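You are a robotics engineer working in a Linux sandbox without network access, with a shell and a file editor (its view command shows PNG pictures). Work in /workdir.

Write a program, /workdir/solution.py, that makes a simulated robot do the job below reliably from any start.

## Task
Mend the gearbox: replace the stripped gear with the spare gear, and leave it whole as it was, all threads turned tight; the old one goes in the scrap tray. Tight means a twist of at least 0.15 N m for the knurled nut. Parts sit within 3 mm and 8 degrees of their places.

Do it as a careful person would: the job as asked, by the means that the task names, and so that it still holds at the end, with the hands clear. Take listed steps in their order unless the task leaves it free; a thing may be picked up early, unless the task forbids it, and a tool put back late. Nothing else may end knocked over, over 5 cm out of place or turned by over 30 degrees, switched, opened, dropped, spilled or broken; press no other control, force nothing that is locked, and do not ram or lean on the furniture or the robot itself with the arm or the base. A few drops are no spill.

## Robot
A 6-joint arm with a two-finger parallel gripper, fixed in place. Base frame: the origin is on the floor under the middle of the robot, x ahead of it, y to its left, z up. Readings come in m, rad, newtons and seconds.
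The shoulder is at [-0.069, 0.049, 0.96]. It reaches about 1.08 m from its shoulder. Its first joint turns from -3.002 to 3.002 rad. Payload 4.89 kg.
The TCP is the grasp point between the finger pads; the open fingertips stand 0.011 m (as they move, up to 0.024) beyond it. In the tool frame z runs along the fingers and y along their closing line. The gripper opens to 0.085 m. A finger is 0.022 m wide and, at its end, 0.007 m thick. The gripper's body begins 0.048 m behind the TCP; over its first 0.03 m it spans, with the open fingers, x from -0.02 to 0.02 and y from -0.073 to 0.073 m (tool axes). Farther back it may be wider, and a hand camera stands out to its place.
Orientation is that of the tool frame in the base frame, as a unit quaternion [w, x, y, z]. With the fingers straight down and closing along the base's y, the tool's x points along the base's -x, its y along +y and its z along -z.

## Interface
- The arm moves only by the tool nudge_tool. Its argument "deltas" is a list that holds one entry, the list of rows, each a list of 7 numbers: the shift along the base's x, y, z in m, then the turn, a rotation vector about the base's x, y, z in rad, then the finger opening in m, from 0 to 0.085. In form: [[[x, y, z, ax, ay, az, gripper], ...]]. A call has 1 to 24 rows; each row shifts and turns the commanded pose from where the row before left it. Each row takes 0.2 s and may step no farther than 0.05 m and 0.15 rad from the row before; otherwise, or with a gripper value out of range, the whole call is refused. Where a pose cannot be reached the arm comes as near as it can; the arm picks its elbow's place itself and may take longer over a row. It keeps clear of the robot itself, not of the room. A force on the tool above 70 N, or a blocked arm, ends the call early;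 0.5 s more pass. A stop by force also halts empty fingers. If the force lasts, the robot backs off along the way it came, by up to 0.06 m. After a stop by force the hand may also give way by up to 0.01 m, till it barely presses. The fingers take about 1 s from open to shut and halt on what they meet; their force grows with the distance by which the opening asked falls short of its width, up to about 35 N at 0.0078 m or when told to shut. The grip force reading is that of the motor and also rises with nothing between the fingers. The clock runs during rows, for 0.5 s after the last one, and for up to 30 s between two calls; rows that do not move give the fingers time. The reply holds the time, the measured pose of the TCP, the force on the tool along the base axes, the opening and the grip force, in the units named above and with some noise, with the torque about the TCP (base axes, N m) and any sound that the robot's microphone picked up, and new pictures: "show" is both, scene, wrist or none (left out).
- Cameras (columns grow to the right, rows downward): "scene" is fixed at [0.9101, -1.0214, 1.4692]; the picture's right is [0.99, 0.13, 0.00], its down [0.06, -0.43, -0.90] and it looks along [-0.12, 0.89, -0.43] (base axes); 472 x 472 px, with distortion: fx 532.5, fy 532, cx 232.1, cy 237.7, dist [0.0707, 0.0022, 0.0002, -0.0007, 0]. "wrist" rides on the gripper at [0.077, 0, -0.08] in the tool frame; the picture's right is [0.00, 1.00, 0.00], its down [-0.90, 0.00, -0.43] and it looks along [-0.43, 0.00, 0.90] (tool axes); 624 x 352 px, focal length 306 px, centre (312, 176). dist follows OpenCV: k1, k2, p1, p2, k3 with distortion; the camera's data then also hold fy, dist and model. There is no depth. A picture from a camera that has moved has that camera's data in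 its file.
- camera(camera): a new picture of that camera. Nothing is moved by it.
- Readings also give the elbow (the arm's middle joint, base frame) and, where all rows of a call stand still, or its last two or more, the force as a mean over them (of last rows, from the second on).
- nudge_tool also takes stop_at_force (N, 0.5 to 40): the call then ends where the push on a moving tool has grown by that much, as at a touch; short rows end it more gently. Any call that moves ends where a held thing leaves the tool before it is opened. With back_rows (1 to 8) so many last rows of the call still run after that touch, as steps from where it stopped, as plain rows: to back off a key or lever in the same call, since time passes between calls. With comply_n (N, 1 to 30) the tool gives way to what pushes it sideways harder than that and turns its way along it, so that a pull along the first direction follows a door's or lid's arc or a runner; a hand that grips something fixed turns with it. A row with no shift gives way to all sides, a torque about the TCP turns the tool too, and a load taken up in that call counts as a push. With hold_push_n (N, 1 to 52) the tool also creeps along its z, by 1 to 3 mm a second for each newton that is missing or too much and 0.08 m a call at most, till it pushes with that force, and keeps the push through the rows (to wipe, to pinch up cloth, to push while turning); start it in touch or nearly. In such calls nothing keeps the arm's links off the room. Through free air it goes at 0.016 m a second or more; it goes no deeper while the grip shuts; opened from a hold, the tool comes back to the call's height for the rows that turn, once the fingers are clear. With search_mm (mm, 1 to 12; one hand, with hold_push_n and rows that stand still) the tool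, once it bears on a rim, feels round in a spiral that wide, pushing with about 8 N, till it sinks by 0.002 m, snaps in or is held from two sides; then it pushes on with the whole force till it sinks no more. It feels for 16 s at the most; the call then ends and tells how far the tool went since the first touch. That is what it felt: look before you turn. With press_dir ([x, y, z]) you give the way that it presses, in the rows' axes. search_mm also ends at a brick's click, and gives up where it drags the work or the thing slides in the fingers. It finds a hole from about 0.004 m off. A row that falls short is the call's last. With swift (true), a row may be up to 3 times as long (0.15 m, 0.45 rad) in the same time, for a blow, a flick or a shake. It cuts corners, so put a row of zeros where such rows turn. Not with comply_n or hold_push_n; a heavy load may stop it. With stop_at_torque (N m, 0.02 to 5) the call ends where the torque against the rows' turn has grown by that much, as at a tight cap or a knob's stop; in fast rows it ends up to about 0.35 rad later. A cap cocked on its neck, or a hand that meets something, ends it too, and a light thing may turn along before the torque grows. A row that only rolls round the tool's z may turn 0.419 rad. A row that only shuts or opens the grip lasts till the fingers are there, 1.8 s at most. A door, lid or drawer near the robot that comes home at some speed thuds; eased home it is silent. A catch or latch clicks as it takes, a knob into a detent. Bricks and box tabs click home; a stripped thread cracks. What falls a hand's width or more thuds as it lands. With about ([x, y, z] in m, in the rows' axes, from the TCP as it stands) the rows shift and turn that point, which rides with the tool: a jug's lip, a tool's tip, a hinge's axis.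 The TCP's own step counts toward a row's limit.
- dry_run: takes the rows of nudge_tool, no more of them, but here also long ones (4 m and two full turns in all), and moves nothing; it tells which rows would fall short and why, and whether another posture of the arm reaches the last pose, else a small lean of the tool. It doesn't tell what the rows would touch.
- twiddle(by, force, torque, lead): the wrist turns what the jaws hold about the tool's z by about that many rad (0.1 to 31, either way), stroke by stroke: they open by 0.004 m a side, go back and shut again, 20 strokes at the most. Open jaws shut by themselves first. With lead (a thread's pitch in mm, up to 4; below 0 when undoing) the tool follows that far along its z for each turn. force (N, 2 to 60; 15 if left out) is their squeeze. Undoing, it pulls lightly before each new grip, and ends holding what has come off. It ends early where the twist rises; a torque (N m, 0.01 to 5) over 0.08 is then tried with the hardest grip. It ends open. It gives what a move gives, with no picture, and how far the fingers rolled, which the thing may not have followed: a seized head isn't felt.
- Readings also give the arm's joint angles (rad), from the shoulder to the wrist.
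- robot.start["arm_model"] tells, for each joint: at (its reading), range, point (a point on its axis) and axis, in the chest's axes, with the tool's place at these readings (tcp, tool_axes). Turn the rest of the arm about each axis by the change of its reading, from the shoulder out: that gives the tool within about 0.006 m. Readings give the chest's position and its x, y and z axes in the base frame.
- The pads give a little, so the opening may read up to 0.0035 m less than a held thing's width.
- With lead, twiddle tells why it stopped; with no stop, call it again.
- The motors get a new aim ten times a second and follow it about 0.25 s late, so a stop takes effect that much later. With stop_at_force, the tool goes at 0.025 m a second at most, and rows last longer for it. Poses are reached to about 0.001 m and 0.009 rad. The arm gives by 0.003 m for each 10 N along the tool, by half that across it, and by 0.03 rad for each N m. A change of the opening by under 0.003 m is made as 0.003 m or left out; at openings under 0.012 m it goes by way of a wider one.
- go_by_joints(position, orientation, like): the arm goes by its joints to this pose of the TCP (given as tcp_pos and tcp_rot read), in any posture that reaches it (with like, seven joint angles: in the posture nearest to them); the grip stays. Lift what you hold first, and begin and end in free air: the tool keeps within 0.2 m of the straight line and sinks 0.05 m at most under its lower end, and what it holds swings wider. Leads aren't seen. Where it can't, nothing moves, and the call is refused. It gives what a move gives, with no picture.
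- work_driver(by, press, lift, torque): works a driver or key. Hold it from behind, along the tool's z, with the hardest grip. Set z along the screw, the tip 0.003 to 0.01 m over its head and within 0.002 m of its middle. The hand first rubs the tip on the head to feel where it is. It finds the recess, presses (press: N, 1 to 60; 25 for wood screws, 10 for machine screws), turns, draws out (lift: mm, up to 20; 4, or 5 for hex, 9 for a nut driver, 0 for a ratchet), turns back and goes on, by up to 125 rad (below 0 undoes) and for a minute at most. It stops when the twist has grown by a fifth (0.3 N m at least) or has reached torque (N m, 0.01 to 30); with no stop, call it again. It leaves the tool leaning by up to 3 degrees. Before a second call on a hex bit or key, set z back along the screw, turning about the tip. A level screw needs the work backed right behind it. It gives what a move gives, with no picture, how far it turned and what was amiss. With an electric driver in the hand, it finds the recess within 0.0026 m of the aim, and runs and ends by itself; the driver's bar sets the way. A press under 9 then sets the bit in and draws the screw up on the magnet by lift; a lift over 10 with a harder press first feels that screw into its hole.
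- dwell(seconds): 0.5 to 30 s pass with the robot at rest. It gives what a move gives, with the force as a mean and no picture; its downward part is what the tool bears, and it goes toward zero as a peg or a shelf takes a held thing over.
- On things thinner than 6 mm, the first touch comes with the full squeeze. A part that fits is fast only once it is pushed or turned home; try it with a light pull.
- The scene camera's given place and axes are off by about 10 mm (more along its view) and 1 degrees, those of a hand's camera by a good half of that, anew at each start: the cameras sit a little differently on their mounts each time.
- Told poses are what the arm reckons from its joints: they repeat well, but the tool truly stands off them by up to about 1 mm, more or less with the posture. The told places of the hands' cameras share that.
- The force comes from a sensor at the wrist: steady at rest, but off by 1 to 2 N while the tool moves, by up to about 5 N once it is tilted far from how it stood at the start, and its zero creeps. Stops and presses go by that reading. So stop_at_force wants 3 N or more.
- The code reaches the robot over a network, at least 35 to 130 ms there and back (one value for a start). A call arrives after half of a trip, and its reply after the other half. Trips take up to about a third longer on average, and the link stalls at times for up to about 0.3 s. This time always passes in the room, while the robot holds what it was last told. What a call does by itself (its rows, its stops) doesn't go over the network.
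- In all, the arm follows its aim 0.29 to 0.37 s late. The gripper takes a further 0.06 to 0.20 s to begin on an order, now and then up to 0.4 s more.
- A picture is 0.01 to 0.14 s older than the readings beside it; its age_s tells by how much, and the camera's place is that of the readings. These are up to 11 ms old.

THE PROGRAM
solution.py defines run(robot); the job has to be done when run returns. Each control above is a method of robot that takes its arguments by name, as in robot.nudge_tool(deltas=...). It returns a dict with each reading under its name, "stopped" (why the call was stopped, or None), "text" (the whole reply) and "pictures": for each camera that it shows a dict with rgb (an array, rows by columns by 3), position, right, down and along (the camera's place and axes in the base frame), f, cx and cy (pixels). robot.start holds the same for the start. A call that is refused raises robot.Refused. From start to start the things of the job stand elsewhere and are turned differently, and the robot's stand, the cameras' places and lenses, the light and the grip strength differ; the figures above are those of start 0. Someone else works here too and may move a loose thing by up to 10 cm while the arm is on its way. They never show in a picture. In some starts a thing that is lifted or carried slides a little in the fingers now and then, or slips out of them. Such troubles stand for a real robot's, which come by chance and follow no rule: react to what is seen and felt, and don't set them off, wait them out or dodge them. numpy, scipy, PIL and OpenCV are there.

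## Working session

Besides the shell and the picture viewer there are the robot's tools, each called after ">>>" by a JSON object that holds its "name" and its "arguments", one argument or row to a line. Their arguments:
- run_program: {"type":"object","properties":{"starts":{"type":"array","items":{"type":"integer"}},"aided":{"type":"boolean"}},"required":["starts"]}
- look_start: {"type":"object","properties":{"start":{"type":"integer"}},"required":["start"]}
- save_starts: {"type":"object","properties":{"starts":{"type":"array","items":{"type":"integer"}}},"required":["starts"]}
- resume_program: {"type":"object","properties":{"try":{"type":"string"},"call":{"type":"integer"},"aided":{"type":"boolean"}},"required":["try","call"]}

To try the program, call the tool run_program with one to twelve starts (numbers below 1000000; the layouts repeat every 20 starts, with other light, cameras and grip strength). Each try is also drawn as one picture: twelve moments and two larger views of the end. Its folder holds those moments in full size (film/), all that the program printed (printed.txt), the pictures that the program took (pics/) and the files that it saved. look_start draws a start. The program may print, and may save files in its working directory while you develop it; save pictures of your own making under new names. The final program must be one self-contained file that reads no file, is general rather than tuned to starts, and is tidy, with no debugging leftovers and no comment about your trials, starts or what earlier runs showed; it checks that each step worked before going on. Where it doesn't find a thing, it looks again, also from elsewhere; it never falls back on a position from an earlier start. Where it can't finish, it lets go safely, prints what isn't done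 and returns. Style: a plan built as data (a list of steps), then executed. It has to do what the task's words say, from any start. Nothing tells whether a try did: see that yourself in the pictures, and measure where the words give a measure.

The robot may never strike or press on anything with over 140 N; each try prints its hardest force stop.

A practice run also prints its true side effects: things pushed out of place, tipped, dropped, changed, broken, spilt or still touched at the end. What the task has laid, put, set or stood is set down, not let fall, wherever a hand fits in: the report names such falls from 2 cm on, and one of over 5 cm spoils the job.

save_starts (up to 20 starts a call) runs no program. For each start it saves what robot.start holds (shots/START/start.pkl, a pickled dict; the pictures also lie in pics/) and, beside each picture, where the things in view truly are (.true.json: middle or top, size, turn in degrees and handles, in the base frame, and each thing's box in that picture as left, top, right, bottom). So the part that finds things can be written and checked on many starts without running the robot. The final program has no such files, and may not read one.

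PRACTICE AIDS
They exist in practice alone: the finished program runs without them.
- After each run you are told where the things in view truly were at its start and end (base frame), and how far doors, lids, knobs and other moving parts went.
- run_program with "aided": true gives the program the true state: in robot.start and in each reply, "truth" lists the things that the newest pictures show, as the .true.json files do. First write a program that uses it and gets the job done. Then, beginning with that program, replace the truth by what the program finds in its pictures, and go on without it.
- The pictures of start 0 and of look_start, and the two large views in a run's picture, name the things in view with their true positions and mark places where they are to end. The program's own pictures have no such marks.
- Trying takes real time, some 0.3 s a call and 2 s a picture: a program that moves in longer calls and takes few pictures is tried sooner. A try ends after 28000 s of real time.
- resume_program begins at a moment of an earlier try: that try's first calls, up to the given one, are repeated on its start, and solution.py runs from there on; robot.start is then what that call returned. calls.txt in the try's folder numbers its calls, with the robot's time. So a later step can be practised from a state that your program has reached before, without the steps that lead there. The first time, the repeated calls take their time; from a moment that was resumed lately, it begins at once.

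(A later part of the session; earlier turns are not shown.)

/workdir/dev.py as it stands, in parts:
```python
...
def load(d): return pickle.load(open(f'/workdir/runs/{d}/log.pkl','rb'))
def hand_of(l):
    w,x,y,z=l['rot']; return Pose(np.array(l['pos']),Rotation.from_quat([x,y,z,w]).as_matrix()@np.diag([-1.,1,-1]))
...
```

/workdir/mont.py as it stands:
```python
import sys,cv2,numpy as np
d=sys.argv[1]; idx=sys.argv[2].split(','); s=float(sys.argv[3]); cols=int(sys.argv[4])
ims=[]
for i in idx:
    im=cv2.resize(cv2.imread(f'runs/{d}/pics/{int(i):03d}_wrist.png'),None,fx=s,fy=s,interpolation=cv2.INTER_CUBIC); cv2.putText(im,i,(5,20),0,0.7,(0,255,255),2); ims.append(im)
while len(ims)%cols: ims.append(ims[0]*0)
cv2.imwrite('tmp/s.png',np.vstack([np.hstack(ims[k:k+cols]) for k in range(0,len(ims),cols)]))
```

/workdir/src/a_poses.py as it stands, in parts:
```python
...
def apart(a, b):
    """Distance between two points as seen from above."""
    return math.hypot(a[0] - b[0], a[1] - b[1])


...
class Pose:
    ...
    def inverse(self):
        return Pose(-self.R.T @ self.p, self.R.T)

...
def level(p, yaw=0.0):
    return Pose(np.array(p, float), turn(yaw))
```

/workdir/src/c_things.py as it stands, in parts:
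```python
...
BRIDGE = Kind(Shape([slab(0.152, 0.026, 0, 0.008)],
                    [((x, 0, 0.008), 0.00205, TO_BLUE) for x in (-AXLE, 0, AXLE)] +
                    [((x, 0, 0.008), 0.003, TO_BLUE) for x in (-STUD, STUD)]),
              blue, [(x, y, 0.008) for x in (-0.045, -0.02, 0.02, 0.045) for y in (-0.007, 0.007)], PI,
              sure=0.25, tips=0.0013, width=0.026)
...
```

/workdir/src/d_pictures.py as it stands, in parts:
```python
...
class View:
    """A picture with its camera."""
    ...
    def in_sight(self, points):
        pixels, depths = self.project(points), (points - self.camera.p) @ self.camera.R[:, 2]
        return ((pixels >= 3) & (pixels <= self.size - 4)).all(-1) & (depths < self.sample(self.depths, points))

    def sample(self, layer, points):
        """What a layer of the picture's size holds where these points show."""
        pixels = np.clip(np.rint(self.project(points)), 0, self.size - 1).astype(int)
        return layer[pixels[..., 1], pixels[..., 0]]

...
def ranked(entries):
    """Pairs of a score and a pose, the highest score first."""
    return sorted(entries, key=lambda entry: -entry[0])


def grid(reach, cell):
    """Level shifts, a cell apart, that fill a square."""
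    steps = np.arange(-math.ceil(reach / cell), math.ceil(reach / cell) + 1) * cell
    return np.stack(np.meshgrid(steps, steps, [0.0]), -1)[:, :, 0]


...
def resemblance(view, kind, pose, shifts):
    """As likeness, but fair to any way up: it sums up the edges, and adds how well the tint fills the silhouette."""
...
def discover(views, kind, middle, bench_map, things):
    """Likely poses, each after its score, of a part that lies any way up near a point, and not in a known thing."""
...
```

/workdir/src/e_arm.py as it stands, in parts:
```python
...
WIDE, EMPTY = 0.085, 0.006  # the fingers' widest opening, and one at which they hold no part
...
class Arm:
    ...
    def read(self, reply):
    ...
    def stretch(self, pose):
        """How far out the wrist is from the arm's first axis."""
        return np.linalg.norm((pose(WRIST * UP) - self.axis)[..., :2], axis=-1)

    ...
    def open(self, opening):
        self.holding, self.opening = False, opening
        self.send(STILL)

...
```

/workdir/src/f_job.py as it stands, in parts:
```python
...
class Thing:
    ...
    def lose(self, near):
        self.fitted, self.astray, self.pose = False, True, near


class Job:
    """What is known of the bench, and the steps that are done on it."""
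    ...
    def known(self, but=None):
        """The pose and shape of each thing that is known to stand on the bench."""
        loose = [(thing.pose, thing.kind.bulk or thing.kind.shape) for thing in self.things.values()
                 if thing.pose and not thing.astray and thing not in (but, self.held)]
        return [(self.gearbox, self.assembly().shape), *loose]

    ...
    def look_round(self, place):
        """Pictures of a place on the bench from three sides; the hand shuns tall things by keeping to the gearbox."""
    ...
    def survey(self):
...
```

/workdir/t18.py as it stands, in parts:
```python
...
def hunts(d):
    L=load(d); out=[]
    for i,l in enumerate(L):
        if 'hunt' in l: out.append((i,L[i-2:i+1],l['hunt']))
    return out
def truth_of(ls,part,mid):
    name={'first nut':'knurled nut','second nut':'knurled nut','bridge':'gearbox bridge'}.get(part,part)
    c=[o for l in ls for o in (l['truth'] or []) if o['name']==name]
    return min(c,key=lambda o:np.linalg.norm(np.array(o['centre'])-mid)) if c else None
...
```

>>> {"name": "run_program", "arguments": {
  "starts": [124,125,126,127,128,129,130,131,132,133,134,135]
}}

```text
start 124: the program ran to its end; ended at 752 s after 436 calls; force stops 0; side effects: none; picture: runs/037_start124/film.png
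truly, at the start (base frame, m): gearbox middle [0.725, 0.414, 0.789], turned -21.0 degrees; black gear middle [0.7, 0.424, 0.798], turned -21.0 degrees; metal gear middle [0.75, 0.404, 0.798], turned -21.0 degrees; spare gear middle [0.847, 0.327, 0.771], turned -41.0 degrees; gearbox bridge middle [0.725, 0.414, 0.815], turned -21.0 degrees; knurled nut middle [0.664, 0.438, 0.826], turned -21.0 degrees; knurled nut middle [0.787, 0.39, 0.826], turned -21.0 degrees; stripped gear middle [0.725, 0.414, 0.799], turned -21.0 degrees; scrap top [0.556, 0.606, 0.754], turned -27.0 degrees
truly, at the end (base frame, m): gearbox middle [0.726, 0.414, 0.789], turned -21.0 degrees; black gear middle [0.7, 0.424, 0.798], turned -21.0 degrees; metal gear middle [0.751, 0.404, 0.798], turned -21.0 degrees; spare gear middle [0.726, 0.414, 0.799], turned -96.0 degrees; gearbox bridge middle [0.725, 0.414, 0.815], turned -21.0 degrees; knurled nut middle [0.664, 0.438, 0.826], turned 31.0 degrees; knurled nut middle [0.787, 0.39, 0.826], turned -141.0 degrees; stripped gear middle [0.557, 0.605, 0.765], turned 48.0 degrees; scrap top [0.556, 0.606, 0.754], turned -27.0 degrees; spares block middle [0.847, 0.327, 0.761], turned -41.0 degrees; lamp circuit board middle [0.809, 0.57, 0.761], turned -54.0 degrees; pliers middle [0.913, 0.442, 0.758], turned -28.0 degrees; scrap tray middle [0.556, 0.606, 0.762], turned -27.0 degrees; solder reel middle [0.735, 0.63, 0.761], turned -45.0 degrees
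truly, parts that move: brass wool slides from 0 (shut) to 12 (open) mm: -0 at the start, -0 to -0 on the way, -0 at the end
Trying to screw the first nut tight: it slipped out of the fingers.
The gearbox is mended.

start 125: the program ran to its end; ended at 653 s after 409 calls; force stops 0; side effects: none; picture: runs/037_start125/film.png
truly, at the start (base frame, m): gearbox middle [0.658, 0.554, 0.789], turned -67.0 degrees; black gear middle [0.648, 0.579, 0.798], turned -67.0 degrees; metal gear middle [0.668, 0.529, 0.798], turned -67.0 degrees; spare gear middle [0.841, 0.5, 0.771], turned -26.0 degrees; gearbox bridge middle [0.658, 0.554, 0.815], turned -67.0 degrees; knurled nut middle [0.633, 0.615, 0.826], turned -67.0 degrees; knurled nut middle [0.683, 0.493, 0.826], turned -67.0 degrees; stripped gear middle [0.658, 0.554, 0.799], turned -67.0 degrees; scrap top [0.583, 0.78, 0.754], turned -47.0 degrees
truly, at the end (base frame, m): gearbox middle [0.658, 0.555, 0.789], turned -68.0 degrees; black gear middle [0.648, 0.58, 0.798], turned -68.0 degrees; metal gear middle [0.669, 0.53, 0.798], turned -68.0 degrees; spare gear middle [0.658, 0.555, 0.799], turned 55.0 degrees; gearbox bridge middle [0.658, 0.556, 0.815], turned -68.0 degrees; knurled nut middle [0.633, 0.616, 0.826], turned 163.0 degrees; knurled nut middle [0.683, 0.494, 0.826], turned -116.0 degrees; stripped gear middle [0.578, 0.77, 0.765], turned -127.0 degrees; scrap top [0.583, 0.78, 0.754], turned -47.0 degrees; spares block middle [0.841, 0.5, 0.761], turned -26.0 degrees
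truly, parts that move: brass wool slides from 0 (shut) to 12 (open) mm: -0 at the start, -0 to -0 on the way, -0 at the end
The gearbox is mended.

start 126: the program ran to its end; ended at 707 s after 429 calls; force stops 0; side effects: none; picture: runs/037_start126/film.png
truly, at the start (base frame, m): gearbox middle [0.685, 0.327, 0.789], turned -90.0 degrees; black gear middle [0.685, 0.354, 0.798], turned -90.0 degrees; metal gear middle [0.684, 0.3, 0.798], turned -90.0 degrees; spare gear middle [0.865, 0.285, 0.771], turned -53.0 degrees; gearbox bridge middle [0.685, 0.327, 0.815], turned -90.0 degrees; knurled nut middle [0.685, 0.393, 0.826], turned -90.0 degrees; knurled nut middle [0.684, 0.261, 0.826], turned -90.0 degrees; stripped gear middle [0.685, 0.327, 0.799], turned -90.0 degrees; scrap top [0.473, 0.568, 0.754], turned -25.0 degrees; scrap tray middle [0.473, 0.568, 0.762], turned -25.0 degrees
truly, at the end (base frame, m): gearbox middle [0.687, 0.327, 0.789], turned -90.0 degrees; black gear middle [0.687, 0.354, 0.798], turned -90.0 degrees; metal gear middle [0.686, 0.3, 0.798], turned -90.0 degrees; spare gear middle [0.686, 0.327, 0.799], turned 63.0 degrees; gearbox bridge middle [0.687, 0.327, 0.815], turned -90.0 degrees; knurled nut middle [0.687, 0.393, 0.826], turned 73.0 degrees; knurled nut middle [0.686, 0.261, 0.826], turned -43.0 degrees; stripped gear middle [0.474, 0.567, 0.765], turned -129.0 degrees; scrap top [0.473, 0.568, 0.754], turned -25.0 degrees; spares block middle [0.865, 0.285, 0.761], turned -53.0 degrees; pliers middle [0.877, 0.407, 0.758], turned -28.0 degrees; lamp circuit board middle [0.774, 0.534, 0.761], turned -54.0 degrees; solder reel middle [0.7, 0.594, 0.761], turned -45.0 degrees
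truly, parts that move: brass wool slides from 0 (shut) to 12 (open) mm: -0 at the start, -0 to -0 on the way, -0 at the end; rover switch turns from -10 (shut) to 10 (open) degrees: -10 at the start, -10 to -10 on the way, -10 at the end; caster ball turns from 0 (shut) to 360 (open) degrees: 0 at the start, 0 to 0 on the way, 0 at the end
Trying to screw the second nut tight: it slipped out of the fingers.
The gearbox is mended.

start 127: the program ran to its end; ended at 765 s after 467 calls; force stops 0; side effects: none; picture: runs/037_start127/film.png
truly, at the start (base frame, m): gearbox middle [0.667, 0.338, 0.789], turned -57.0 degrees; black gear middle [0.653, 0.36, 0.798], turned -57.0 degrees; metal gear middle [0.682, 0.315, 0.798], turned -57.0 degrees; spare gear middle [0.857, 0.248, 0.771], turned -34.0 degrees; gearbox bridge middle [0.667, 0.338, 0.815], turned -57.0 degrees; knurled nut middle [0.632, 0.393, 0.826], turned -57.0 degrees; knurled nut middle [0.703, 0.282, 0.826], turned -57.0 degrees; stripped gear middle [0.667, 0.338, 0.799], turned -57.0 degrees; scrap top [0.557, 0.59, 0.754], turned -73.0 degrees
truly, at the end (base frame, m): gearbox middle [0.667, 0.337, 0.789], turned -57.0 degrees; black gear middle [0.652, 0.36, 0.798], turned -57.0 degrees; metal gear middle [0.681, 0.314, 0.798], turned -57.0 degrees; spare gear middle [0.667, 0.337, 0.799], turned -108.0 degrees; gearbox bridge middle [0.667, 0.337, 0.815], turned -58.0 degrees; knurled nut middle [0.631, 0.393, 0.826], turned -72.0 degrees; knurled nut middle [0.702, 0.282, 0.826], turned 167.0 degrees; stripped gear middle [0.554, 0.588, 0.765], turned 47.0 degrees; scrap top [0.557, 0.59, 0.754], turned -73.0 degrees; lamp circuit board middle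 [0.81, 0.499, 0.761], turned -54.0 degrees; spares block middle [0.857, 0.248, 0.761], turned -34.0 degrees; solder reel middle [0.735, 0.559, 0.761], turned -45.0 degrees; pliers middle [0.913, 0.371, 0.758], turned -28.0 degrees; scrap tray middle [0.557, 0.59, 0.762], turned -73.0 degrees
truly, parts that move: brass wool slides from 0 (shut) to 12 (open) mm: -0 at the start, -0 to -0 on the way, -0 at the end
Trying to unscrew the first nut: it slipped out of the fingers.
The gearbox is mended.

start 128: the program ran to its end; ended at 668 s after 401 calls; force stops 0; side effects: none; picture: runs/037_start128/film.png
truly, at the start (base frame, m): gearbox middle [0.699, 0.351, 0.789], turned -29.0 degrees; black gear middle [0.675, 0.365, 0.798], turned -29.0 degrees; metal gear middle [0.722, 0.338, 0.798], turned -29.0 degrees; gearbox bridge middle [0.699, 0.351, 0.815], turned -29.0 degrees; knurled nut middle [0.641, 0.384, 0.826], turned -29.0 degrees; knurled nut middle [0.756, 0.319, 0.826], turned -29.0 degrees; stripped gear middle [0.699, 0.351, 0.799], turned -29.0 degrees; scrap top [0.528, 0.56, 0.754], turned -47.0 degrees; scrap tray middle [0.528, 0.56, 0.762], turned -47.0 degrees
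truly, at the end (base frame, m): gearbox middle [0.699, 0.35, 0.789], turned -30.0 degrees; black gear middle [0.675, 0.364, 0.798], turned -30.0 degrees; metal gear middle [0.722, 0.337, 0.798], turned -30.0 degrees; spare gear middle [0.698, 0.35, 0.799], turned -52.0 degrees; gearbox bridge middle [0.699, 0.351, 0.815], turned -30.0 degrees; knurled nut middle [0.641, 0.383, 0.826], turned 15.0 degrees; knurled nut middle [0.756, 0.318, 0.826], turned 10.0 degrees; stripped gear middle [0.527, 0.558, 0.765], turned 46.0 degrees; scrap top [0.528, 0.56, 0.754], turned -47.0 degrees; spares block middle [0.898, 0.27, 0.761], turned -6.0 degrees; lamp circuit board middle [0.845, 0.534, 0.761], turned -54.0 degrees; pliers middle [0.948, 0.407, 0.758], turned -28.0 degrees; solder reel middle [0.771, 0.594, 0.761], turned -45.0 degrees; scrap tray middle [0.528, 0.56, 0.762], turned -47.0 degrees
truly, parts that move: brass wool slides from 0 (shut) to 12 (open) mm: -0 at the start, -0 to -0 on the way, -0 at the end
The gearbox is mended.

start 129: the program ran to its end; ended at 769 s after 476 calls; force stops 0; side effects: none; picture: runs/037_start129/film.png
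truly, at the start (base frame, m): gearbox middle [0.728, 0.388, 0.789], turned -16.0 degrees; black gear middle [0.702, 0.396, 0.798], turned -16.0 degrees; metal gear middle [0.754, 0.381, 0.798], turned -16.0 degrees; spare gear middle [0.863, 0.276, 0.771], turned -51.0 degrees; gearbox bridge middle [0.728, 0.388, 0.815], turned -16.0 degrees; knurled nut middle [0.665, 0.406, 0.826], turned -16.0 degrees; knurled nut middle [0.792, 0.37, 0.826], turned -16.0 degrees; stripped gear middle [0.728, 0.388, 0.799], turned -16.0 degrees
truly, at the end (base frame, m): gearbox middle [0.727, 0.388, 0.789], turned -16.0 degrees; black gear middle [0.701, 0.395, 0.798], turned -16.0 degrees; metal gear middle [0.753, 0.381, 0.798], turned -16.0 degrees; spare gear middle [0.726, 0.388, 0.799], turned -84.0 degrees; gearbox bridge middle [0.727, 0.388, 0.815], turned -16.0 degrees; knurled nut middle [0.663, 0.406, 0.826], turned 54.0 degrees; knurled nut middle [0.79, 0.37, 0.826], turned -124.0 degrees; stripped gear middle [0.619, 0.576, 0.765], turned 43.0 degrees; scrap top [0.618, 0.578, 0.754], turned -7.0 degrees; spares block middle [0.863, 0.276, 0.761], turned -51.0 degrees; scrap tray middle [0.618, 0.578, 0.762], turned -7.0 degrees; lamp circuit board middle [0.845, 0.534, 0.761], turned -54.0 degrees; solder reel middle [0.771, 0.594, 0.761], turned -45.0 degrees; pliers middle [0.948, 0.407, 0.758], turned -28.0 degrees
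truly, parts that move: brass wool slides from 0 (shut) to 12 (open) mm: -0 at the start, -0 to -0 on the way, -0 at the end; rover switch turns from -10 (shut) to 10 (open) degrees: -10 at the start, -10 to -10 on the way, -10 at the end
Trying to put the bridge back: the bridge has slid in the fingers.
Trying to put the bridge back: it slipped out of the fingers.
Trying to put the bridge back: the bridge is no longer where it was.
Trying to put the bridge back: the bridge is no longer where it was.
The gearbox is mended.

start 130: the program ran to its end; ended at 643 s after 399 calls; force stops 0; side effects: none; picture: runs/037_start130/film.png
truly, at the start (base frame, m): gearbox middle [0.632, 0.521, 0.789], turned -70.0 degrees; black gear middle [0.623, 0.547, 0.798], turned -70.0 degrees; metal gear middle [0.642, 0.496, 0.798], turned -70.0 degrees; spare gear middle [0.81, 0.434, 0.771], turned -47.0 degrees; gearbox bridge middle [0.632, 0.521, 0.815], turned -70.0 degrees; knurled nut middle [0.61, 0.583, 0.826], turned -70.0 degrees; knurled nut middle [0.655, 0.459, 0.826], turned -70.0 degrees; stripped gear middle [0.632, 0.521, 0.799], turned -70.0 degrees; scrap top [0.507, 0.692, 0.754], turned -77.0 degrees
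truly, at the end (base frame, m): gearbox middle [0.634, 0.52, 0.789], turned -70.0 degrees; black gear middle [0.625, 0.545, 0.798], turned -70.0 degrees; metal gear middle [0.643, 0.494, 0.798], turned -70.0 degrees; spare gear middle [0.634, 0.52, 0.799], turned 36.0 degrees; gearbox bridge middle [0.634, 0.52, 0.815], turned -71.0 degrees; knurled nut middle [0.612, 0.582, 0.826], turned 106.0 degrees; knurled nut middle [0.657, 0.458, 0.826], turned 121.0 degrees; stripped gear middle [0.51, 0.691, 0.765], turned -127.0 degrees; scrap top [0.507, 0.692, 0.754], turned -77.0 degrees; spares block middle [0.811, 0.433, 0.761], turned -46.0 degrees; scrap tray middle [0.507, 0.692, 0.762], turned -77.0 degrees; pliers middle [0.842, 0.583, 0.758], turned -28.0 degrees; lamp circuit board middle [0.739, 0.711, 0.761], turned -54.0 degrees
truly, parts that move: brass wool slides from 0 (shut) to 12 (open) mm: -0 at the start, -0 to -0 on the way, -0 at the end; rover switch turns from -10 (shut) to 10 (open) degrees: -10 at the start, -10 to -10 on the way, -10 at the end
The gearbox is mended.

start 131: the program ran to its end; ended at 743 s after 408 calls; force stops 0; side effects: none; picture: runs/037_start131/film.png
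truly, at the start (base frame, m): gearbox middle [0.756, 0.496, 0.789], turned -45.0 degrees; black gear middle [0.737, 0.515, 0.798], turned -45.0 degrees; metal gear middle [0.775, 0.476, 0.798], turned -45.0 degrees; spare gear middle [0.955, 0.412, 0.771], turned -28.0 degrees; gearbox bridge middle [0.756, 0.496, 0.815], turned -45.0 degrees; knurled nut middle [0.71, 0.543, 0.826], turned -45.0 degrees; knurled nut middle [0.803, 0.449, 0.826], turned -45.0 degrees; stripped gear middle [0.756, 0.496, 0.799], turned -45.0 degrees; scrap top [0.604, 0.679, 0.754], turned -44.0 degrees
truly, at the end (base frame, m): gearbox middle [0.757, 0.496, 0.789], turned -45.0 degrees; black gear middle [0.738, 0.515, 0.798], turned -45.0 degrees; metal gear middle [0.776, 0.476, 0.798], turned -45.0 degrees; spare gear middle [0.758, 0.496, 0.799], turned -96.0 degrees; gearbox bridge middle [0.898, 0.347, 0.754], turned -75.0 degrees; knurled nut middle [0.679, 0.598, 0.757], turned -73.0 degrees; knurled nut middle [0.841, 0.39, 0.757], turned -45.0 degrees; stripped gear middle [0.606, 0.68, 0.765], turned 48.0 degrees; scrap top [0.604, 0.679, 0.754], turned -44.0 degrees; scrap tray middle [0.604, 0.679, 0.762], turned -44.0 degrees
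truly, parts that move: brass wool slides from 0 (shut) to 12 (open) mm: -0 at the start, -0 to -0 on the way, -0 at the end; rover switch turns from -10 (shut) to 10 (open) degrees: -10 at the start, -10 to -10 on the way, -10 at the end
Trying to put the bridge back: it slipped out of the fingers.
Trying to put the bridge back: the fingers did not shut on it.
Trying to put the bridge back: the bridge is nowhere to be seen.
Not done: put the bridge back; screw the first nut tight; screw the second nut tight.

start 132: the program ran to its end; ended at 638 s after 407 calls; force stops 0; side effects: none; picture: runs/037_start132/film.png
truly, at the start (base frame, m): gearbox middle [0.692, 0.409, 0.789], turned -62.0 degrees; black gear middle [0.679, 0.433, 0.798], turned -62.0 degrees; metal gear middle [0.705, 0.385, 0.798], turned -62.0 degrees; spare gear middle [0.879, 0.285, 0.771], turned -29.0 degrees; gearbox bridge middle [0.692, 0.409, 0.815], turned -62.0 degrees; knurled nut middle [0.66, 0.467, 0.826], turned -62.0 degrees; knurled nut middle [0.723, 0.351, 0.826], turned -62.0 degrees; stripped gear middle [0.692, 0.409, 0.799], turned -62.0 degrees; scrap top [0.595, 0.624, 0.754], turned -59.0 degrees
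truly, at the end (base frame, m): gearbox middle [0.692, 0.408, 0.789], turned -62.0 degrees; black gear middle [0.68, 0.431, 0.798], turned -62.0 degrees; metal gear middle [0.705, 0.384, 0.798], turned -62.0 degrees; spare gear middle [0.692, 0.408, 0.799], turned 116.0 degrees; gearbox bridge middle [0.692, 0.407, 0.815], turned -62.0 degrees; knurled nut middle [0.661, 0.466, 0.826], turned -45.0 degrees; knurled nut middle [0.724, 0.35, 0.826], turned 133.0 degrees; stripped gear middle [0.598, 0.624, 0.765], turned -134.0 degrees; scrap top [0.595, 0.624, 0.754], turned -59.0 degrees; lamp circuit board middle [0.809, 0.57, 0.761], turned -54.0 degrees; spares block middle [0.879, 0.285, 0.761], turned -29.0 degrees; scrap tray middle [0.595, 0.624, 0.762], turned -59.0 degrees; pliers middle [0.913, 0.442, 0.758], turned -28.0 degrees; solder reel middle [0.735, 0.63, 0.761], turned -45.0 degrees
truly, parts that move: brass wool slides from 0 (shut) to 12 (open) mm: -0 at the start, -0 to -0 on the way, -0 at the end; rover switch turns from -10 (shut) to 10 (open) degrees: -10 at the start, -10 to -10 on the way, -10 at the end
The gearbox is mended.

start 133: the program ran to its end; ended at 661 s after 404 calls; force stops 0; side effects: none; picture: runs/037_start133/film.png
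truly, at the start (base frame, m): gearbox middle [0.623, 0.37, 0.789], turned -36.0 degrees; black gear middle [0.601, 0.386, 0.798], turned -36.0 degrees; metal gear middle [0.644, 0.354, 0.798], turned -36.0 degrees; spare gear middle [0.77, 0.299, 0.771], turned -76.0 degrees; gearbox bridge middle [0.623, 0.37, 0.815], turned -36.0 degrees; knurled nut middle [0.569, 0.409, 0.826], turned -36.0 degrees; knurled nut middle [0.676, 0.331, 0.826], turned -36.0 degrees; stripped gear middle [0.623, 0.37, 0.799], turned -36.0 degrees; scrap top [0.496, 0.574, 0.754], turned -37.0 degrees; scrap tray middle [0.496, 0.574, 0.762], turned -37.0 degrees
truly, at the end (base frame, m): gearbox middle [0.623, 0.371, 0.789], turned -37.0 degrees; black gear middle [0.601, 0.387, 0.798], turned -37.0 degrees; metal gear middle [0.645, 0.355, 0.798], turned -37.0 degrees; spare gear middle [0.623, 0.371, 0.799], turned -135.0 degrees; gearbox bridge middle [0.623, 0.371, 0.815], turned -37.0 degrees; knurled nut middle [0.57, 0.411, 0.826], turned 18.0 degrees; knurled nut middle [0.676, 0.331, 0.826], turned -5.0 degrees; stripped gear middle [0.498, 0.575, 0.765], turned 49.0 degrees; scrap top [0.496, 0.574, 0.754], turned -37.0 degrees; spares block middle [0.771, 0.3, 0.761], turned -76.0 degrees; pliers middle [0.842, 0.442, 0.758], turned -28.0 degrees; lamp circuit board middle [0.739, 0.569, 0.761], turned -54.0 degrees; solder reel middle [0.665, 0.629, 0.761], turned -45.0 degrees; scrap tray middle [0.496, 0.574, 0.762], turned -37.0 degrees
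truly, parts that move: brass wool slides from 0 (shut) to 12 (open) mm: -0 at the start, -0 to -0 on the way, -0 at the end
The gearbox is mended.

start 134: the program ran to its end; ended at 815 s after 530 calls; force stops 0; side effects: none; picture: runs/037_start134/film.png
truly, at the start (base frame, m): gearbox middle [0.731, 0.471, 0.789], turned -44.0 degrees; black gear middle [0.712, 0.489, 0.798], turned -44.0 degrees; metal gear middle [0.751, 0.452, 0.798], turned -44.0 degrees; spare gear middle [0.96, 0.376, 0.771], turned -45.0 degrees; gearbox bridge middle [0.731, 0.471, 0.815], turned -44.0 degrees; knurled nut middle [0.684, 0.516, 0.826], turned -44.0 degrees; knurled nut middle [0.779, 0.425, 0.826], turned -44.0 degrees; stripped gear middle [0.731, 0.471, 0.799], turned -44.0 degrees; scrap top [0.677, 0.697, 0.754], turned -69.0 degrees
truly, at the end (base frame, m): gearbox middle [0.73, 0.473, 0.789], turned -45.0 degrees; black gear middle [0.711, 0.492, 0.798], turned -45.0 degrees; metal gear middle [0.749, 0.455, 0.798], turned -45.0 degrees; spare gear middle [0.73, 0.474, 0.799], turned -110.0 degrees; gearbox bridge middle [0.731, 0.474, 0.815], turned -45.0 degrees; knurled nut middle [0.683, 0.52, 0.826], turned -10.0 degrees; knurled nut middle [0.777, 0.427, 0.826], turned 168.0 degrees; stripped gear middle [0.675, 0.694, 0.765], turned 46.0 degrees; scrap top [0.677, 0.697, 0.754], turned -69.0 degrees
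truly, parts that move: brass wool slides from 0 (shut) to 12 (open) mm: -0 at the start, -0 to -0 on the way, -0 at the end
Trying to lift off the bridge: it slipped out of the fingers.
Trying to lift off the bridge: the fingers met something on the way down.
Trying to put the bridge back: the bridge is no longer where it was.
The gearbox is mended.

start 135: the program ran to its end; ended at 665 s after 435 calls; force stops 0; side effects: none; picture: runs/037_start135/film.png
truly, at the start (base frame, m): gearbox middle [0.726, 0.577, 0.789], turned -26.0 degrees; black gear middle [0.702, 0.589, 0.798], turned -26.0 degrees; metal gear middle [0.75, 0.565, 0.798], turned -26.0 degrees; spare gear middle [0.882, 0.423, 0.771], turned -68.0 degrees; gearbox bridge middle [0.726, 0.577, 0.815], turned -26.0 degrees; knurled nut middle [0.667, 0.606, 0.826], turned -26.0 degrees; knurled nut middle [0.785, 0.548, 0.826], turned -26.0 degrees; stripped gear middle [0.726, 0.577, 0.799], turned -26.0 degrees; scrap top [0.568, 0.705, 0.754], turned -29.0 degrees
truly, at the end (base frame, m): gearbox middle [0.727, 0.576, 0.789], turned -26.0 degrees; black gear middle [0.703, 0.588, 0.798], turned -26.0 degrees; metal gear middle [0.751, 0.564, 0.798], turned -26.0 degrees; spare gear middle [0.727, 0.577, 0.799], turned -120.0 degrees; gearbox bridge middle [0.728, 0.577, 0.815], turned -27.0 degrees; knurled nut middle [0.668, 0.606, 0.826], turned -14.0 degrees; knurled nut middle [0.786, 0.547, 0.826], turned 25.0 degrees; stripped gear middle [0.57, 0.704, 0.765], turned 51.0 degrees; scrap top [0.568, 0.705, 0.754], turned -29.0 degrees; scrap tray middle [0.568, 0.705, 0.762], turned -29.0 degrees
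truly, parts that move: brass wool slides from 0 (shut) to 12 (open) mm: -0 at the start, -0 to -0 on the way, -0 at the end; rover switch turns from -10 (shut) to 10 (open) degrees: -10 at the start, -10 to -10 on the way, -10 at the end
Trying to screw the second nut tight: the second nut is no longer where it was.
The gearbox is mended.
```

```bash
cd /workdir; ls runs/037_start131/pics | grep png | sort -n | tr '\n' ' '; echo; grep -n "" runs/037_start131/calls.txt | sed -n '225,410p' | cut -c1-170 | grep -v dry_run | head -150
```

```text
000_scene.png 000_wrist.png 003_wrist.png 007_wrist.png 011_wrist.png 015_wrist.png 019_wrist.png 023_wrist.png 027_wrist.png 030_wrist.png 034_wrist.png 035_wrist.png 039_wrist.png 049_wrist.png 100_wrist.png 112_wrist.png 116_wrist.png 159_wrist.png 171_wrist.png 175_wrist.png 180_wrist.png 192_wrist.png 195_wrist.png 209_wrist.png 219_wrist.png 223_wrist.png 228_wrist.png 233_wrist.png 238_wrist.png 241_wrist.png 253_wrist.png 257_wrist.png 262_wrist.png 267_wrist.png 280_wrist.png 283_wrist.png 287_wrist.png 290_wrist.png 294_wrist.png 298_wrist.png 301_wrist.png 304_wrist.png 307_wrist.png 311_wrist.png 314_wrist.png 317_wrist.png 321_wrist.png 332_wrist.png 335_wrist.png 338_wrist.png 341_wrist.png 345_wrist.png 348_wrist.png 351_wrist.png 354_wrist.png 358_wrist.png 361_wrist.png 364_wrist.png 378_wrist.png 381_wrist.png 384_wrist.png 387_wrist.png 390_wrist.png 394_wrist.png 397_wrist.png 400_wrist.png 403_wrist.png 407_wrist.png 410_wrist.png 413_wrist.png 416_wrist.png 419_wrist.png 422_wrist.png 426_wrist.png 429_wrist.png 432_wrist.png 435_wrist.png 438_wrist.png 441_wrist.png 444_wrist.png 448_wrist.png 451_wrist.png 457_wrist.png 
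225:225 390.4 s nudge_tool
226:226 391.8 s nudge_tool
227:227 393.8 s nudge_tool
228:228 395.3 s nudge_tool
229:229 396.3 s nudge_tool
230:230 397.7 s nudge_tool
233:233 399.7 s nudge_tool
234:234 401.0 s nudge_tool
239:239 402.9 s nudge_tool
241:241 406.6 s nudge_tool
242:242 407.6 s nudge_tool
244:244 411.0 s nudge_tool
245:245 411.9 s nudge_tool
247:247 417.1 s nudge_tool
248:248 418.0 s nudge_tool
250:250 427.1 s nudge_tool
251:251 428.1 s nudge_tool
254:254 431.5 s nudge_tool
255:255 432.5 s nudge_tool
257:257 437.6 s nudge_tool
258:258 438.6 s nudge_tool
260:260 448.2 s nudge_tool
261:261 449.2 s nudge_tool
263:263 452.6 s nudge_tool
264:264 453.5 s nudge_tool
266:266 458.7 s nudge_tool
267:267 459.7 s nudge_tool
269:269 467.9 s nudge_tool
270:270 468.9 s nudge_tool
272:272 472.2 s nudge_tool
273:273 473.2 s nudge_tool
275:275 478.3 s nudge_tool
276:276 479.3 s nudge_tool
278:278 489.5 s nudge_tool
279:279 490.5 s nudge_tool
289:289 494.4 s nudge_tool
290:290 495.4 s nudge_tool
292:292 500.5 s nudge_tool
293:293 501.5 s nudge_tool
295:295 508.7 s nudge_tool
296:296 509.6 s nudge_tool
298:298 513.0 s nudge_tool
299:299 514.0 s nudge_tool
301:301 519.1 s nudge_tool
302:302 520.1 s nudge_tool
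304:304 530.6 s nudge_tool
305:305 531.6 s nudge_tool
307:307 535.0 s nudge_tool
308:308 536.0 s nudge_tool
310:310 541.1 s nudge_tool
311:311 542.1 s nudge_tool
313:313 552.3 s nudge_tool
314:314 553.3 s nudge_tool
316:316 556.7 s nudge_tool
317:317 557.6 s nudge_tool
319:319 562.9 s nudge_tool
320:320 563.8 s nudge_tool
323:323 573.1 s nudge_tool
324:324 575.7 s nudge_tool
325:325 577.9 s nudge_tool
326:326 579.4 s nudge_tool
327:327 580.8 s nudge_tool
330:330 582.5 s nudge_tool
332:332 585.0 s nudge_tool
333:333 586.0 s nudge_tool
335:335 589.6 s nudge_tool
336:336 590.6 s nudge_tool
338:338 595.8 s nudge_tool
339:339 596.7 s nudge_tool
341:341 605.1 s nudge_tool
342:342 606.0 s nudge_tool
344:344 609.4 s nudge_tool
345:345 610.3 s nudge_tool
347:347 615.5 s nudge_tool
348:348 616.4 s nudge_tool
350:350 624.7 s nudge_tool
351:351 625.6 s nudge_tool
353:353 629.0 s nudge_tool
354:354 629.9 s nudge_tool
356:356 635.0 s nudge_tool
357:357 636.0 s nudge_tool
359:359 644.4 s nudge_tool
360:360 645.4 s nudge_tool
362:362 648.7 s nudge_tool
363:363 649.7 s nudge_tool
365:365 654.8 s nudge_tool
366:366 655.8 s nudge_tool
368:368 665.4 s nudge_tool
369:369 666.3 s nudge_tool
371:371 669.6 s nudge_tool
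372:372 670.6 s nudge_tool
374:374 675.8 s nudge_tool
375:375 676.7 s nudge_tool
377:377 685.1 s nudge_tool
378:378 686.0 s nudge_tool
380:380 689.4 s nudge_tool
381:381 690.3 s nudge_tool
383:383 695.5 s nudge_tool
384:384 696.4 s nudge_tool
386:386 705.1 s nudge_tool
387:387 706.1 s nudge_tool
389:389 709.5 s nudge_tool
390:390 710.4 s nudge_tool
392:392 715.6 s nudge_tool
393:393 716.5 s nudge_tool
395:395 719.8 s nudge_tool
396:396 720.8 s nudge_tool
398:398 724.0 s nudge_tool
399:399 725.0 s nudge_tool
401:401 730.1 s nudge_tool
402:402 731.1 s nudge_tool
403:403 739.1 s nudge_tool
405:405 740.1 s nudge_tool
407:407 742.2 s nudge_tool
408:408 743.1 s nudge_tool
```

View /workdir/runs/037_start131/film.png

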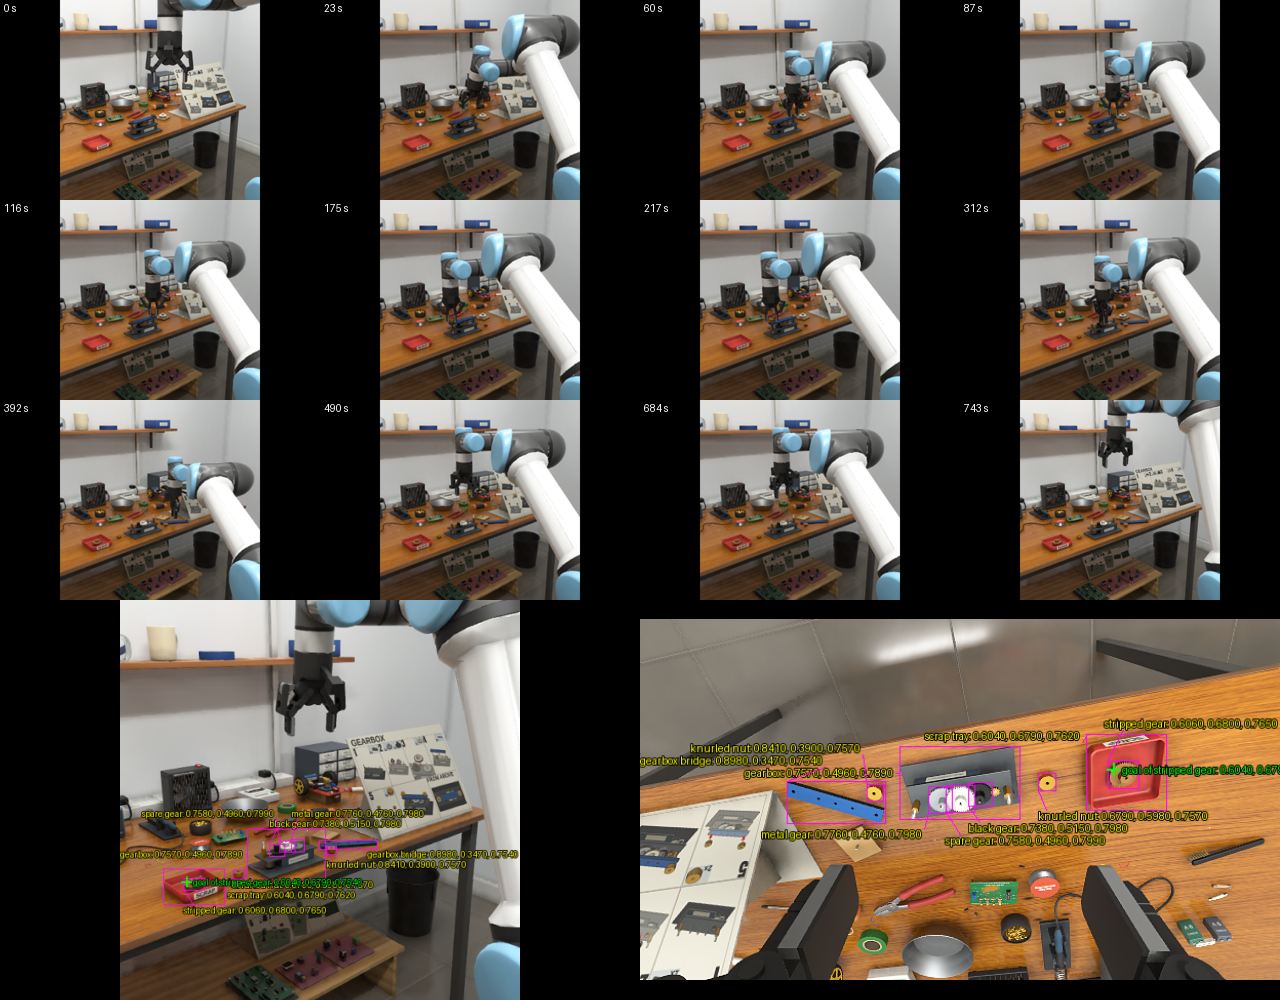

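```bash
cd /workdir; python mont.py 037_start131 192,253,257,262,267,280,283,287,290,294,298,301 0.68 3; sed -n '205,242p' runs/037_start131/calls.txt | tr '\n' ';'; ls runs/037_start131
```

```text
205 362.3 s nudge_tool;206 364.5 s nudge_tool;207 365.7 s nudge_tool;208 371.2 s nudge_tool;209 372.8 s nudge_tool;210 374.2 s nudge_tool;211 374.2 s dry_run;212 374.3 s dry_run;213 375.9 s nudge_tool;214 376.0 s dry_run;215 377.3 s nudge_tool;216 378.3 s nudge_tool;217 378.7 s dry_run;218 378.8 s dry_run;219 383.4 s nudge_tool;220 384.3 s nudge_tool;221 384.9 s dry_run;222 384.9 s dry_run;223 386.1 s nudge_tool;224 389.4 s nudge_tool;225 390.4 s nudge_tool;226 391.8 s nudge_tool;227 393.8 s nudge_tool;228 395.3 s nudge_tool;229 396.3 s nudge_tool;230 397.7 s nudge_tool;231 397.8 s dry_run;232 397.8 s dry_run;233 399.7 s nudge_tool;234 401.0 s nudge_tool;235 401.1 s dry_run;236 401.2 s dry_run;237 401.3 s dry_run;238 401.4 s dry_run;239 402.9 s nudge_tool;240 403.1 s dry_run;241 406.6 s nudge_tool;242 407.6 s nudge_tool;calls.txt
film
film.png
pics
printed.txt
solution.py
```

View /workdir/tmp/s.png

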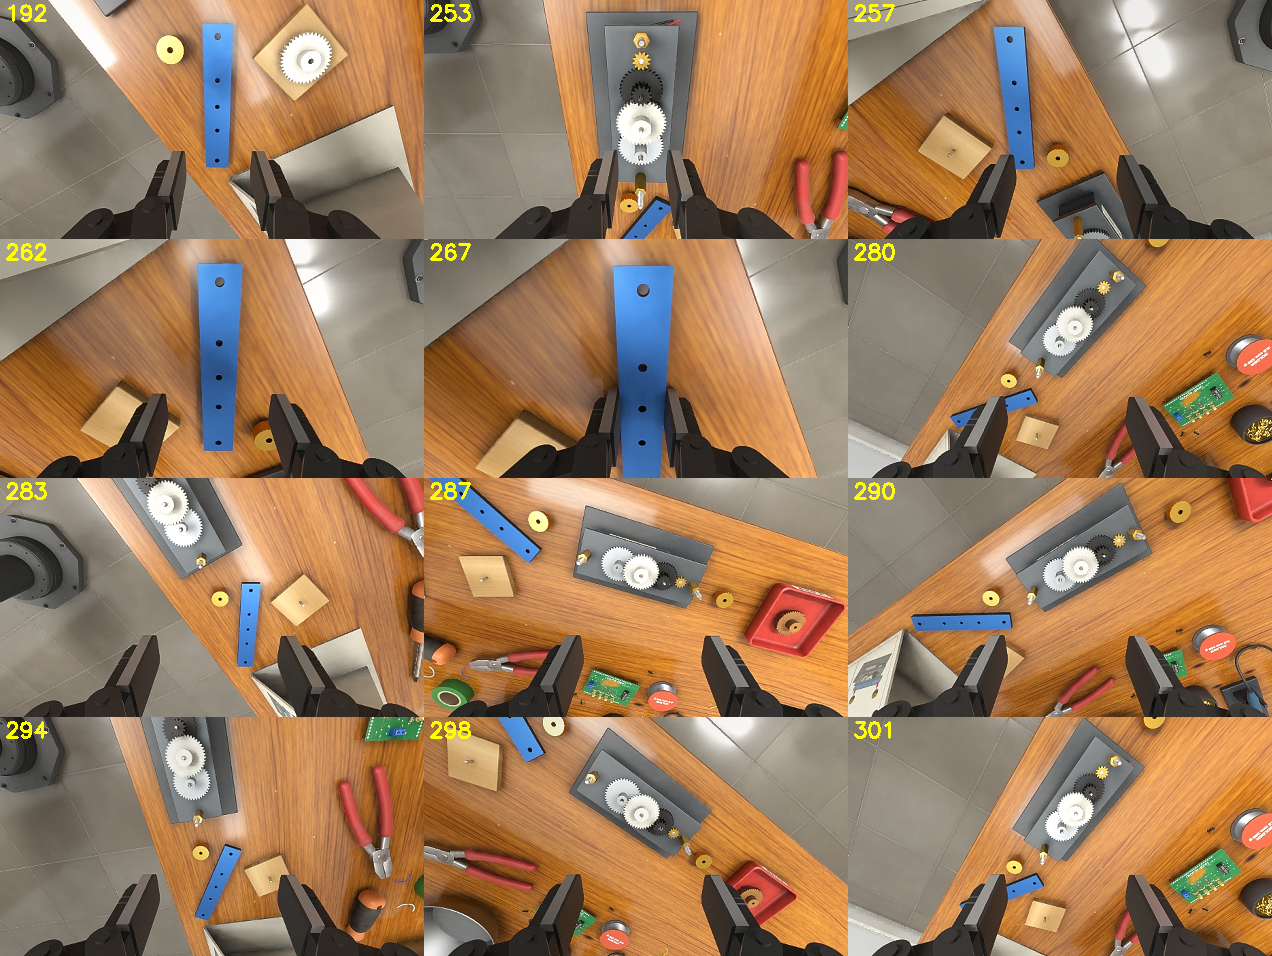

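```bash
cd /workdir; cat runs/037_start131/pics/280_wrist.json; echo; cat > replay.py <<'E'
exec(open('/workdir/dev.py').read())
import json
CAM=None
def pic_of(d,k):
    j=json.load(open(f'/workdir/runs/{d}/pics/{k:03d}_wrist.json'))
    j['rgb']=cv2.imread(f'/workdir/runs/{d}/pics/{k:03d}_wrist.png')[:,:,::-1].copy(); return j
_l=load('034_start114')[0]; _v=View(_l['pic'],np.zeros(6),1.0); CAM=hand_of(_l).inverse()@_v.told
class RArm(Arm):
    def __init__(s,d):
        s.d=d; s.axis=np.array([0.06,0,0.96]); s.width=s.opening=WIDE; s.holding=False
        s.queue=sorted(int(os.path.basename(f).split('_')[0]) for f in glob.glob(f'/workdir/runs/{d}/pics/*_wrist.png'))[1:]; s.hand=level([0.1,0.5,1.0])
    def reaches(s,p): return s.stretch(p)<0.914
    def travel(s,*a): pass
    def picture(s):
        s.k=s.queue.pop(0); p=pic_of(s.d,s.k); s.hand=View(p,np.zeros(6),1.0).told@CAM.inverse(); s.width=s.opening; return p
    def skip(s,k): s.queue=[q for q in s.queue if q>=k]
def surveyed(d):
    class R: start={'arm_model':{'point':[[0.06,0,0.96]]},'pictures':{'scene':{'position':[0,0,1.5],'along':[0.5,0.5,-0.7]}},'tcp_rot':[0,0,1,0],'tcp_pos':[0,0.5,1],'joint angles':[0]*7,'width':0.085,'force':[0]*3,'ft_torque':[0]*3,'stopped':None}
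    j=Job(R); j.arm=RArm(d); j.survey(); return j
E
cat > t40.py <<'E'
from replay import *
j=surveyed('037_start131'); print(j.arm.k,j.mount*1000,j.gearbox.p)
T=j.things
for n,p in (('first nut',[0.841,0.39]),('second nut',[0.679,0.598]),('stripped gear',[0.606,0.68])): T[n].fitted=False; T[n].pose=level([*p,j.bench])
T['spare gear'].fitted=True; T['spare gear'].pose=None
b=T['bridge']; b.lose(level([0.89,0.36,j.bench],-1.3))
true=level([0.898,0.347,j.bench],np.radians(-75))
j.arm.skip(280)
for i in range(9):
    vs=j.look_round(true.p); t=time.time()
    print(j.arm.k,[round(float(resemblance(v,BRIDGE,true,grid(0.003,0.001).reshape(-1,3)).max()),2) for v in vs],'trust',[round(float(v.sample(v.trust,true(BRIDGE.shape.corners)).mean()),2) for v in vs],'seen',[round(float(v.in_sight(true(BRIDGE.shape.corners)).mean()),2) for v in vs],
      [(round(s,2),(p.p*1000).round().tolist()) for s,p in ranked(discover(vs,BRIDGE,b.pose.p,j.bench_map,j.known()))[:1]],flush=True)
bm=j.bench_map; cv2.imwrite('tmp/s.png',cv2.resize(np.dstack([bm.pale,bm.bare,bm.bare])[::-1].astype(np.uint8)*255,None,fx=3,fy=3,interpolation=0))
E
timeout 550 python t40.py
```

```text
{"position": [0.6916, 0.494, 1.0289], "right": [0.1229, 0.9924, -0.002], "down": [0.8942, -0.1098, 0.434], "along": [0.4304, -0.0552, -0.9009], "f": 305.9, "cx": 312.0, "cy": 176.0, "age_s": 0.014}
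39 [ -1.91  -1.14  -0.6    3.3  -15.15  -3.37] [0.76 0.5  0.75]
287 [0.83, 1.87, 1.37] trust [0.91, 1.0, 0.99] seen [0.68, 1.0, 0.75] [(np.float64(0.99), [898.0, 349.0, 754.0])]
298 [1.43, 1.67, 0.84] trust [0.99, 1.0, 1.0] seen [1.0, 1.0, 0.33] [(np.float64(0.91), [897.0, 351.0, 761.0])]
307 [0.67, 1.21, 1.47] trust [0.88, 0.95, 0.99] seen [0.55, 0.7, 0.84] [(np.float64(0.4), [856.0, 377.0, 822.0])]
317 [1.29, 1.58, 1.52] trust [0.93, 0.96, 0.98] seen [0.94, 0.79, 1.0] [(np.float64(0.94), [883.0, 353.0, 783.0])]
335 [0.85, 1.33, 1.49] trust [0.94, 1.0, 0.98] seen [0.59, 0.61, 0.98] [(np.float64(1.08), [870.0, 371.0, 797.0])]
345 [1.4, 1.31, -0.0] trust [0.97, 0.98, 0.96] seen [1.0, 1.0, 0.17] [(np.float64(0.52), [880.0, 335.0, 790.0])]
354 [1.35, 1.88, 1.43] trust [0.98, 1.0, 0.98] seen [1.0, 1.0, 1.0] [(np.float64(0.96), [901.0, 345.0, 756.0])]
364 [1.34, 1.91, 1.45] trust [0.98, 1.0, 0.98] seen [1.0, 1.0, 1.0] [(np.float64(1.23), [900.0, 351.0, 755.0])]
384 [1.28, 1.73, 0.97] trust [0.94, 1.0, 0.99] seen [0.91, 1.0, 0.45] [(np.float64(0.82), [896.0, 351.0, 764.0])]
```

```bash
cd /workdir; cat > t41.py <<'E'
from t18 import *
out=[]
for f in sorted(glob.glob('runs/*/log.pkl')):
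    d=f.split('/')[1]
    try: H=hunts(d)
    except Exception as e: continue
    ks=[]
    for k,(i,ls,h) in enumerate(H):
        if h['part']=='bridge':
            o=truth_of(ls,h['part'],h['middle'])
            if o and apart(o['centre'],h['middle'])<0.16: ks.append(k)
    if ks: print(d+':'+','.join(map(str,ks)),end=' ')
E
timeout 500 python t41.py
```

```text
018_start87:1 021_start81:2,3 021_start96:10 022_start81:0,1,2,3,4,5,6,7,8,9,10 022_start93:6,17 022_start99:3,4,5 023_start105:0 023_start109:0,1 036_start119:0,1 
```

```bash
cd /workdir; for s in 129 134; do ls runs/037_start$s/pics | grep wrist.png | sort -n | sed 's/_wrist.png//' | tr '\n' ','; echo; done
```

```text
000,003,007,011,015,019,023,027,030,034,035,039,050,102,114,118,159,171,174,179,191,194,205,215,219,224,228,234,237,253,257,262,268,273,284,287,290,295,300,308,313,322,327,331,336,339,350,354,359,365,371,374,422,426,431,435,440,443,521,527,
000,003,007,011,015,019,023,027,030,034,035,039,049,098,110,114,157,169,173,178,189,193,196,201,206,216,219,222,244,247,251,255,260,265,276,280,290,312,316,321,331,336,339,351,358,363,374,380,384,390,395,400,403,418,422,427,431,436,440,499,503,508,512,517,520,575,582,
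```

```bash
cd /workdir; python mont.py 037_start129 257,262,268,273,284,287,290,295,300,308,313,322,327,331,336,339,350,354,359,365 0.52 4; cp tmp/s.png tmp/s1.png;  python mont.py 037_start134 178,189,193,196,201,206,216,219,222,244,247,251,255,260,265,276,374,380,384,390,395,400,403,418 0.52 4; cp tmp/s.png tmp/s2.png
```

```text
(no output)
```

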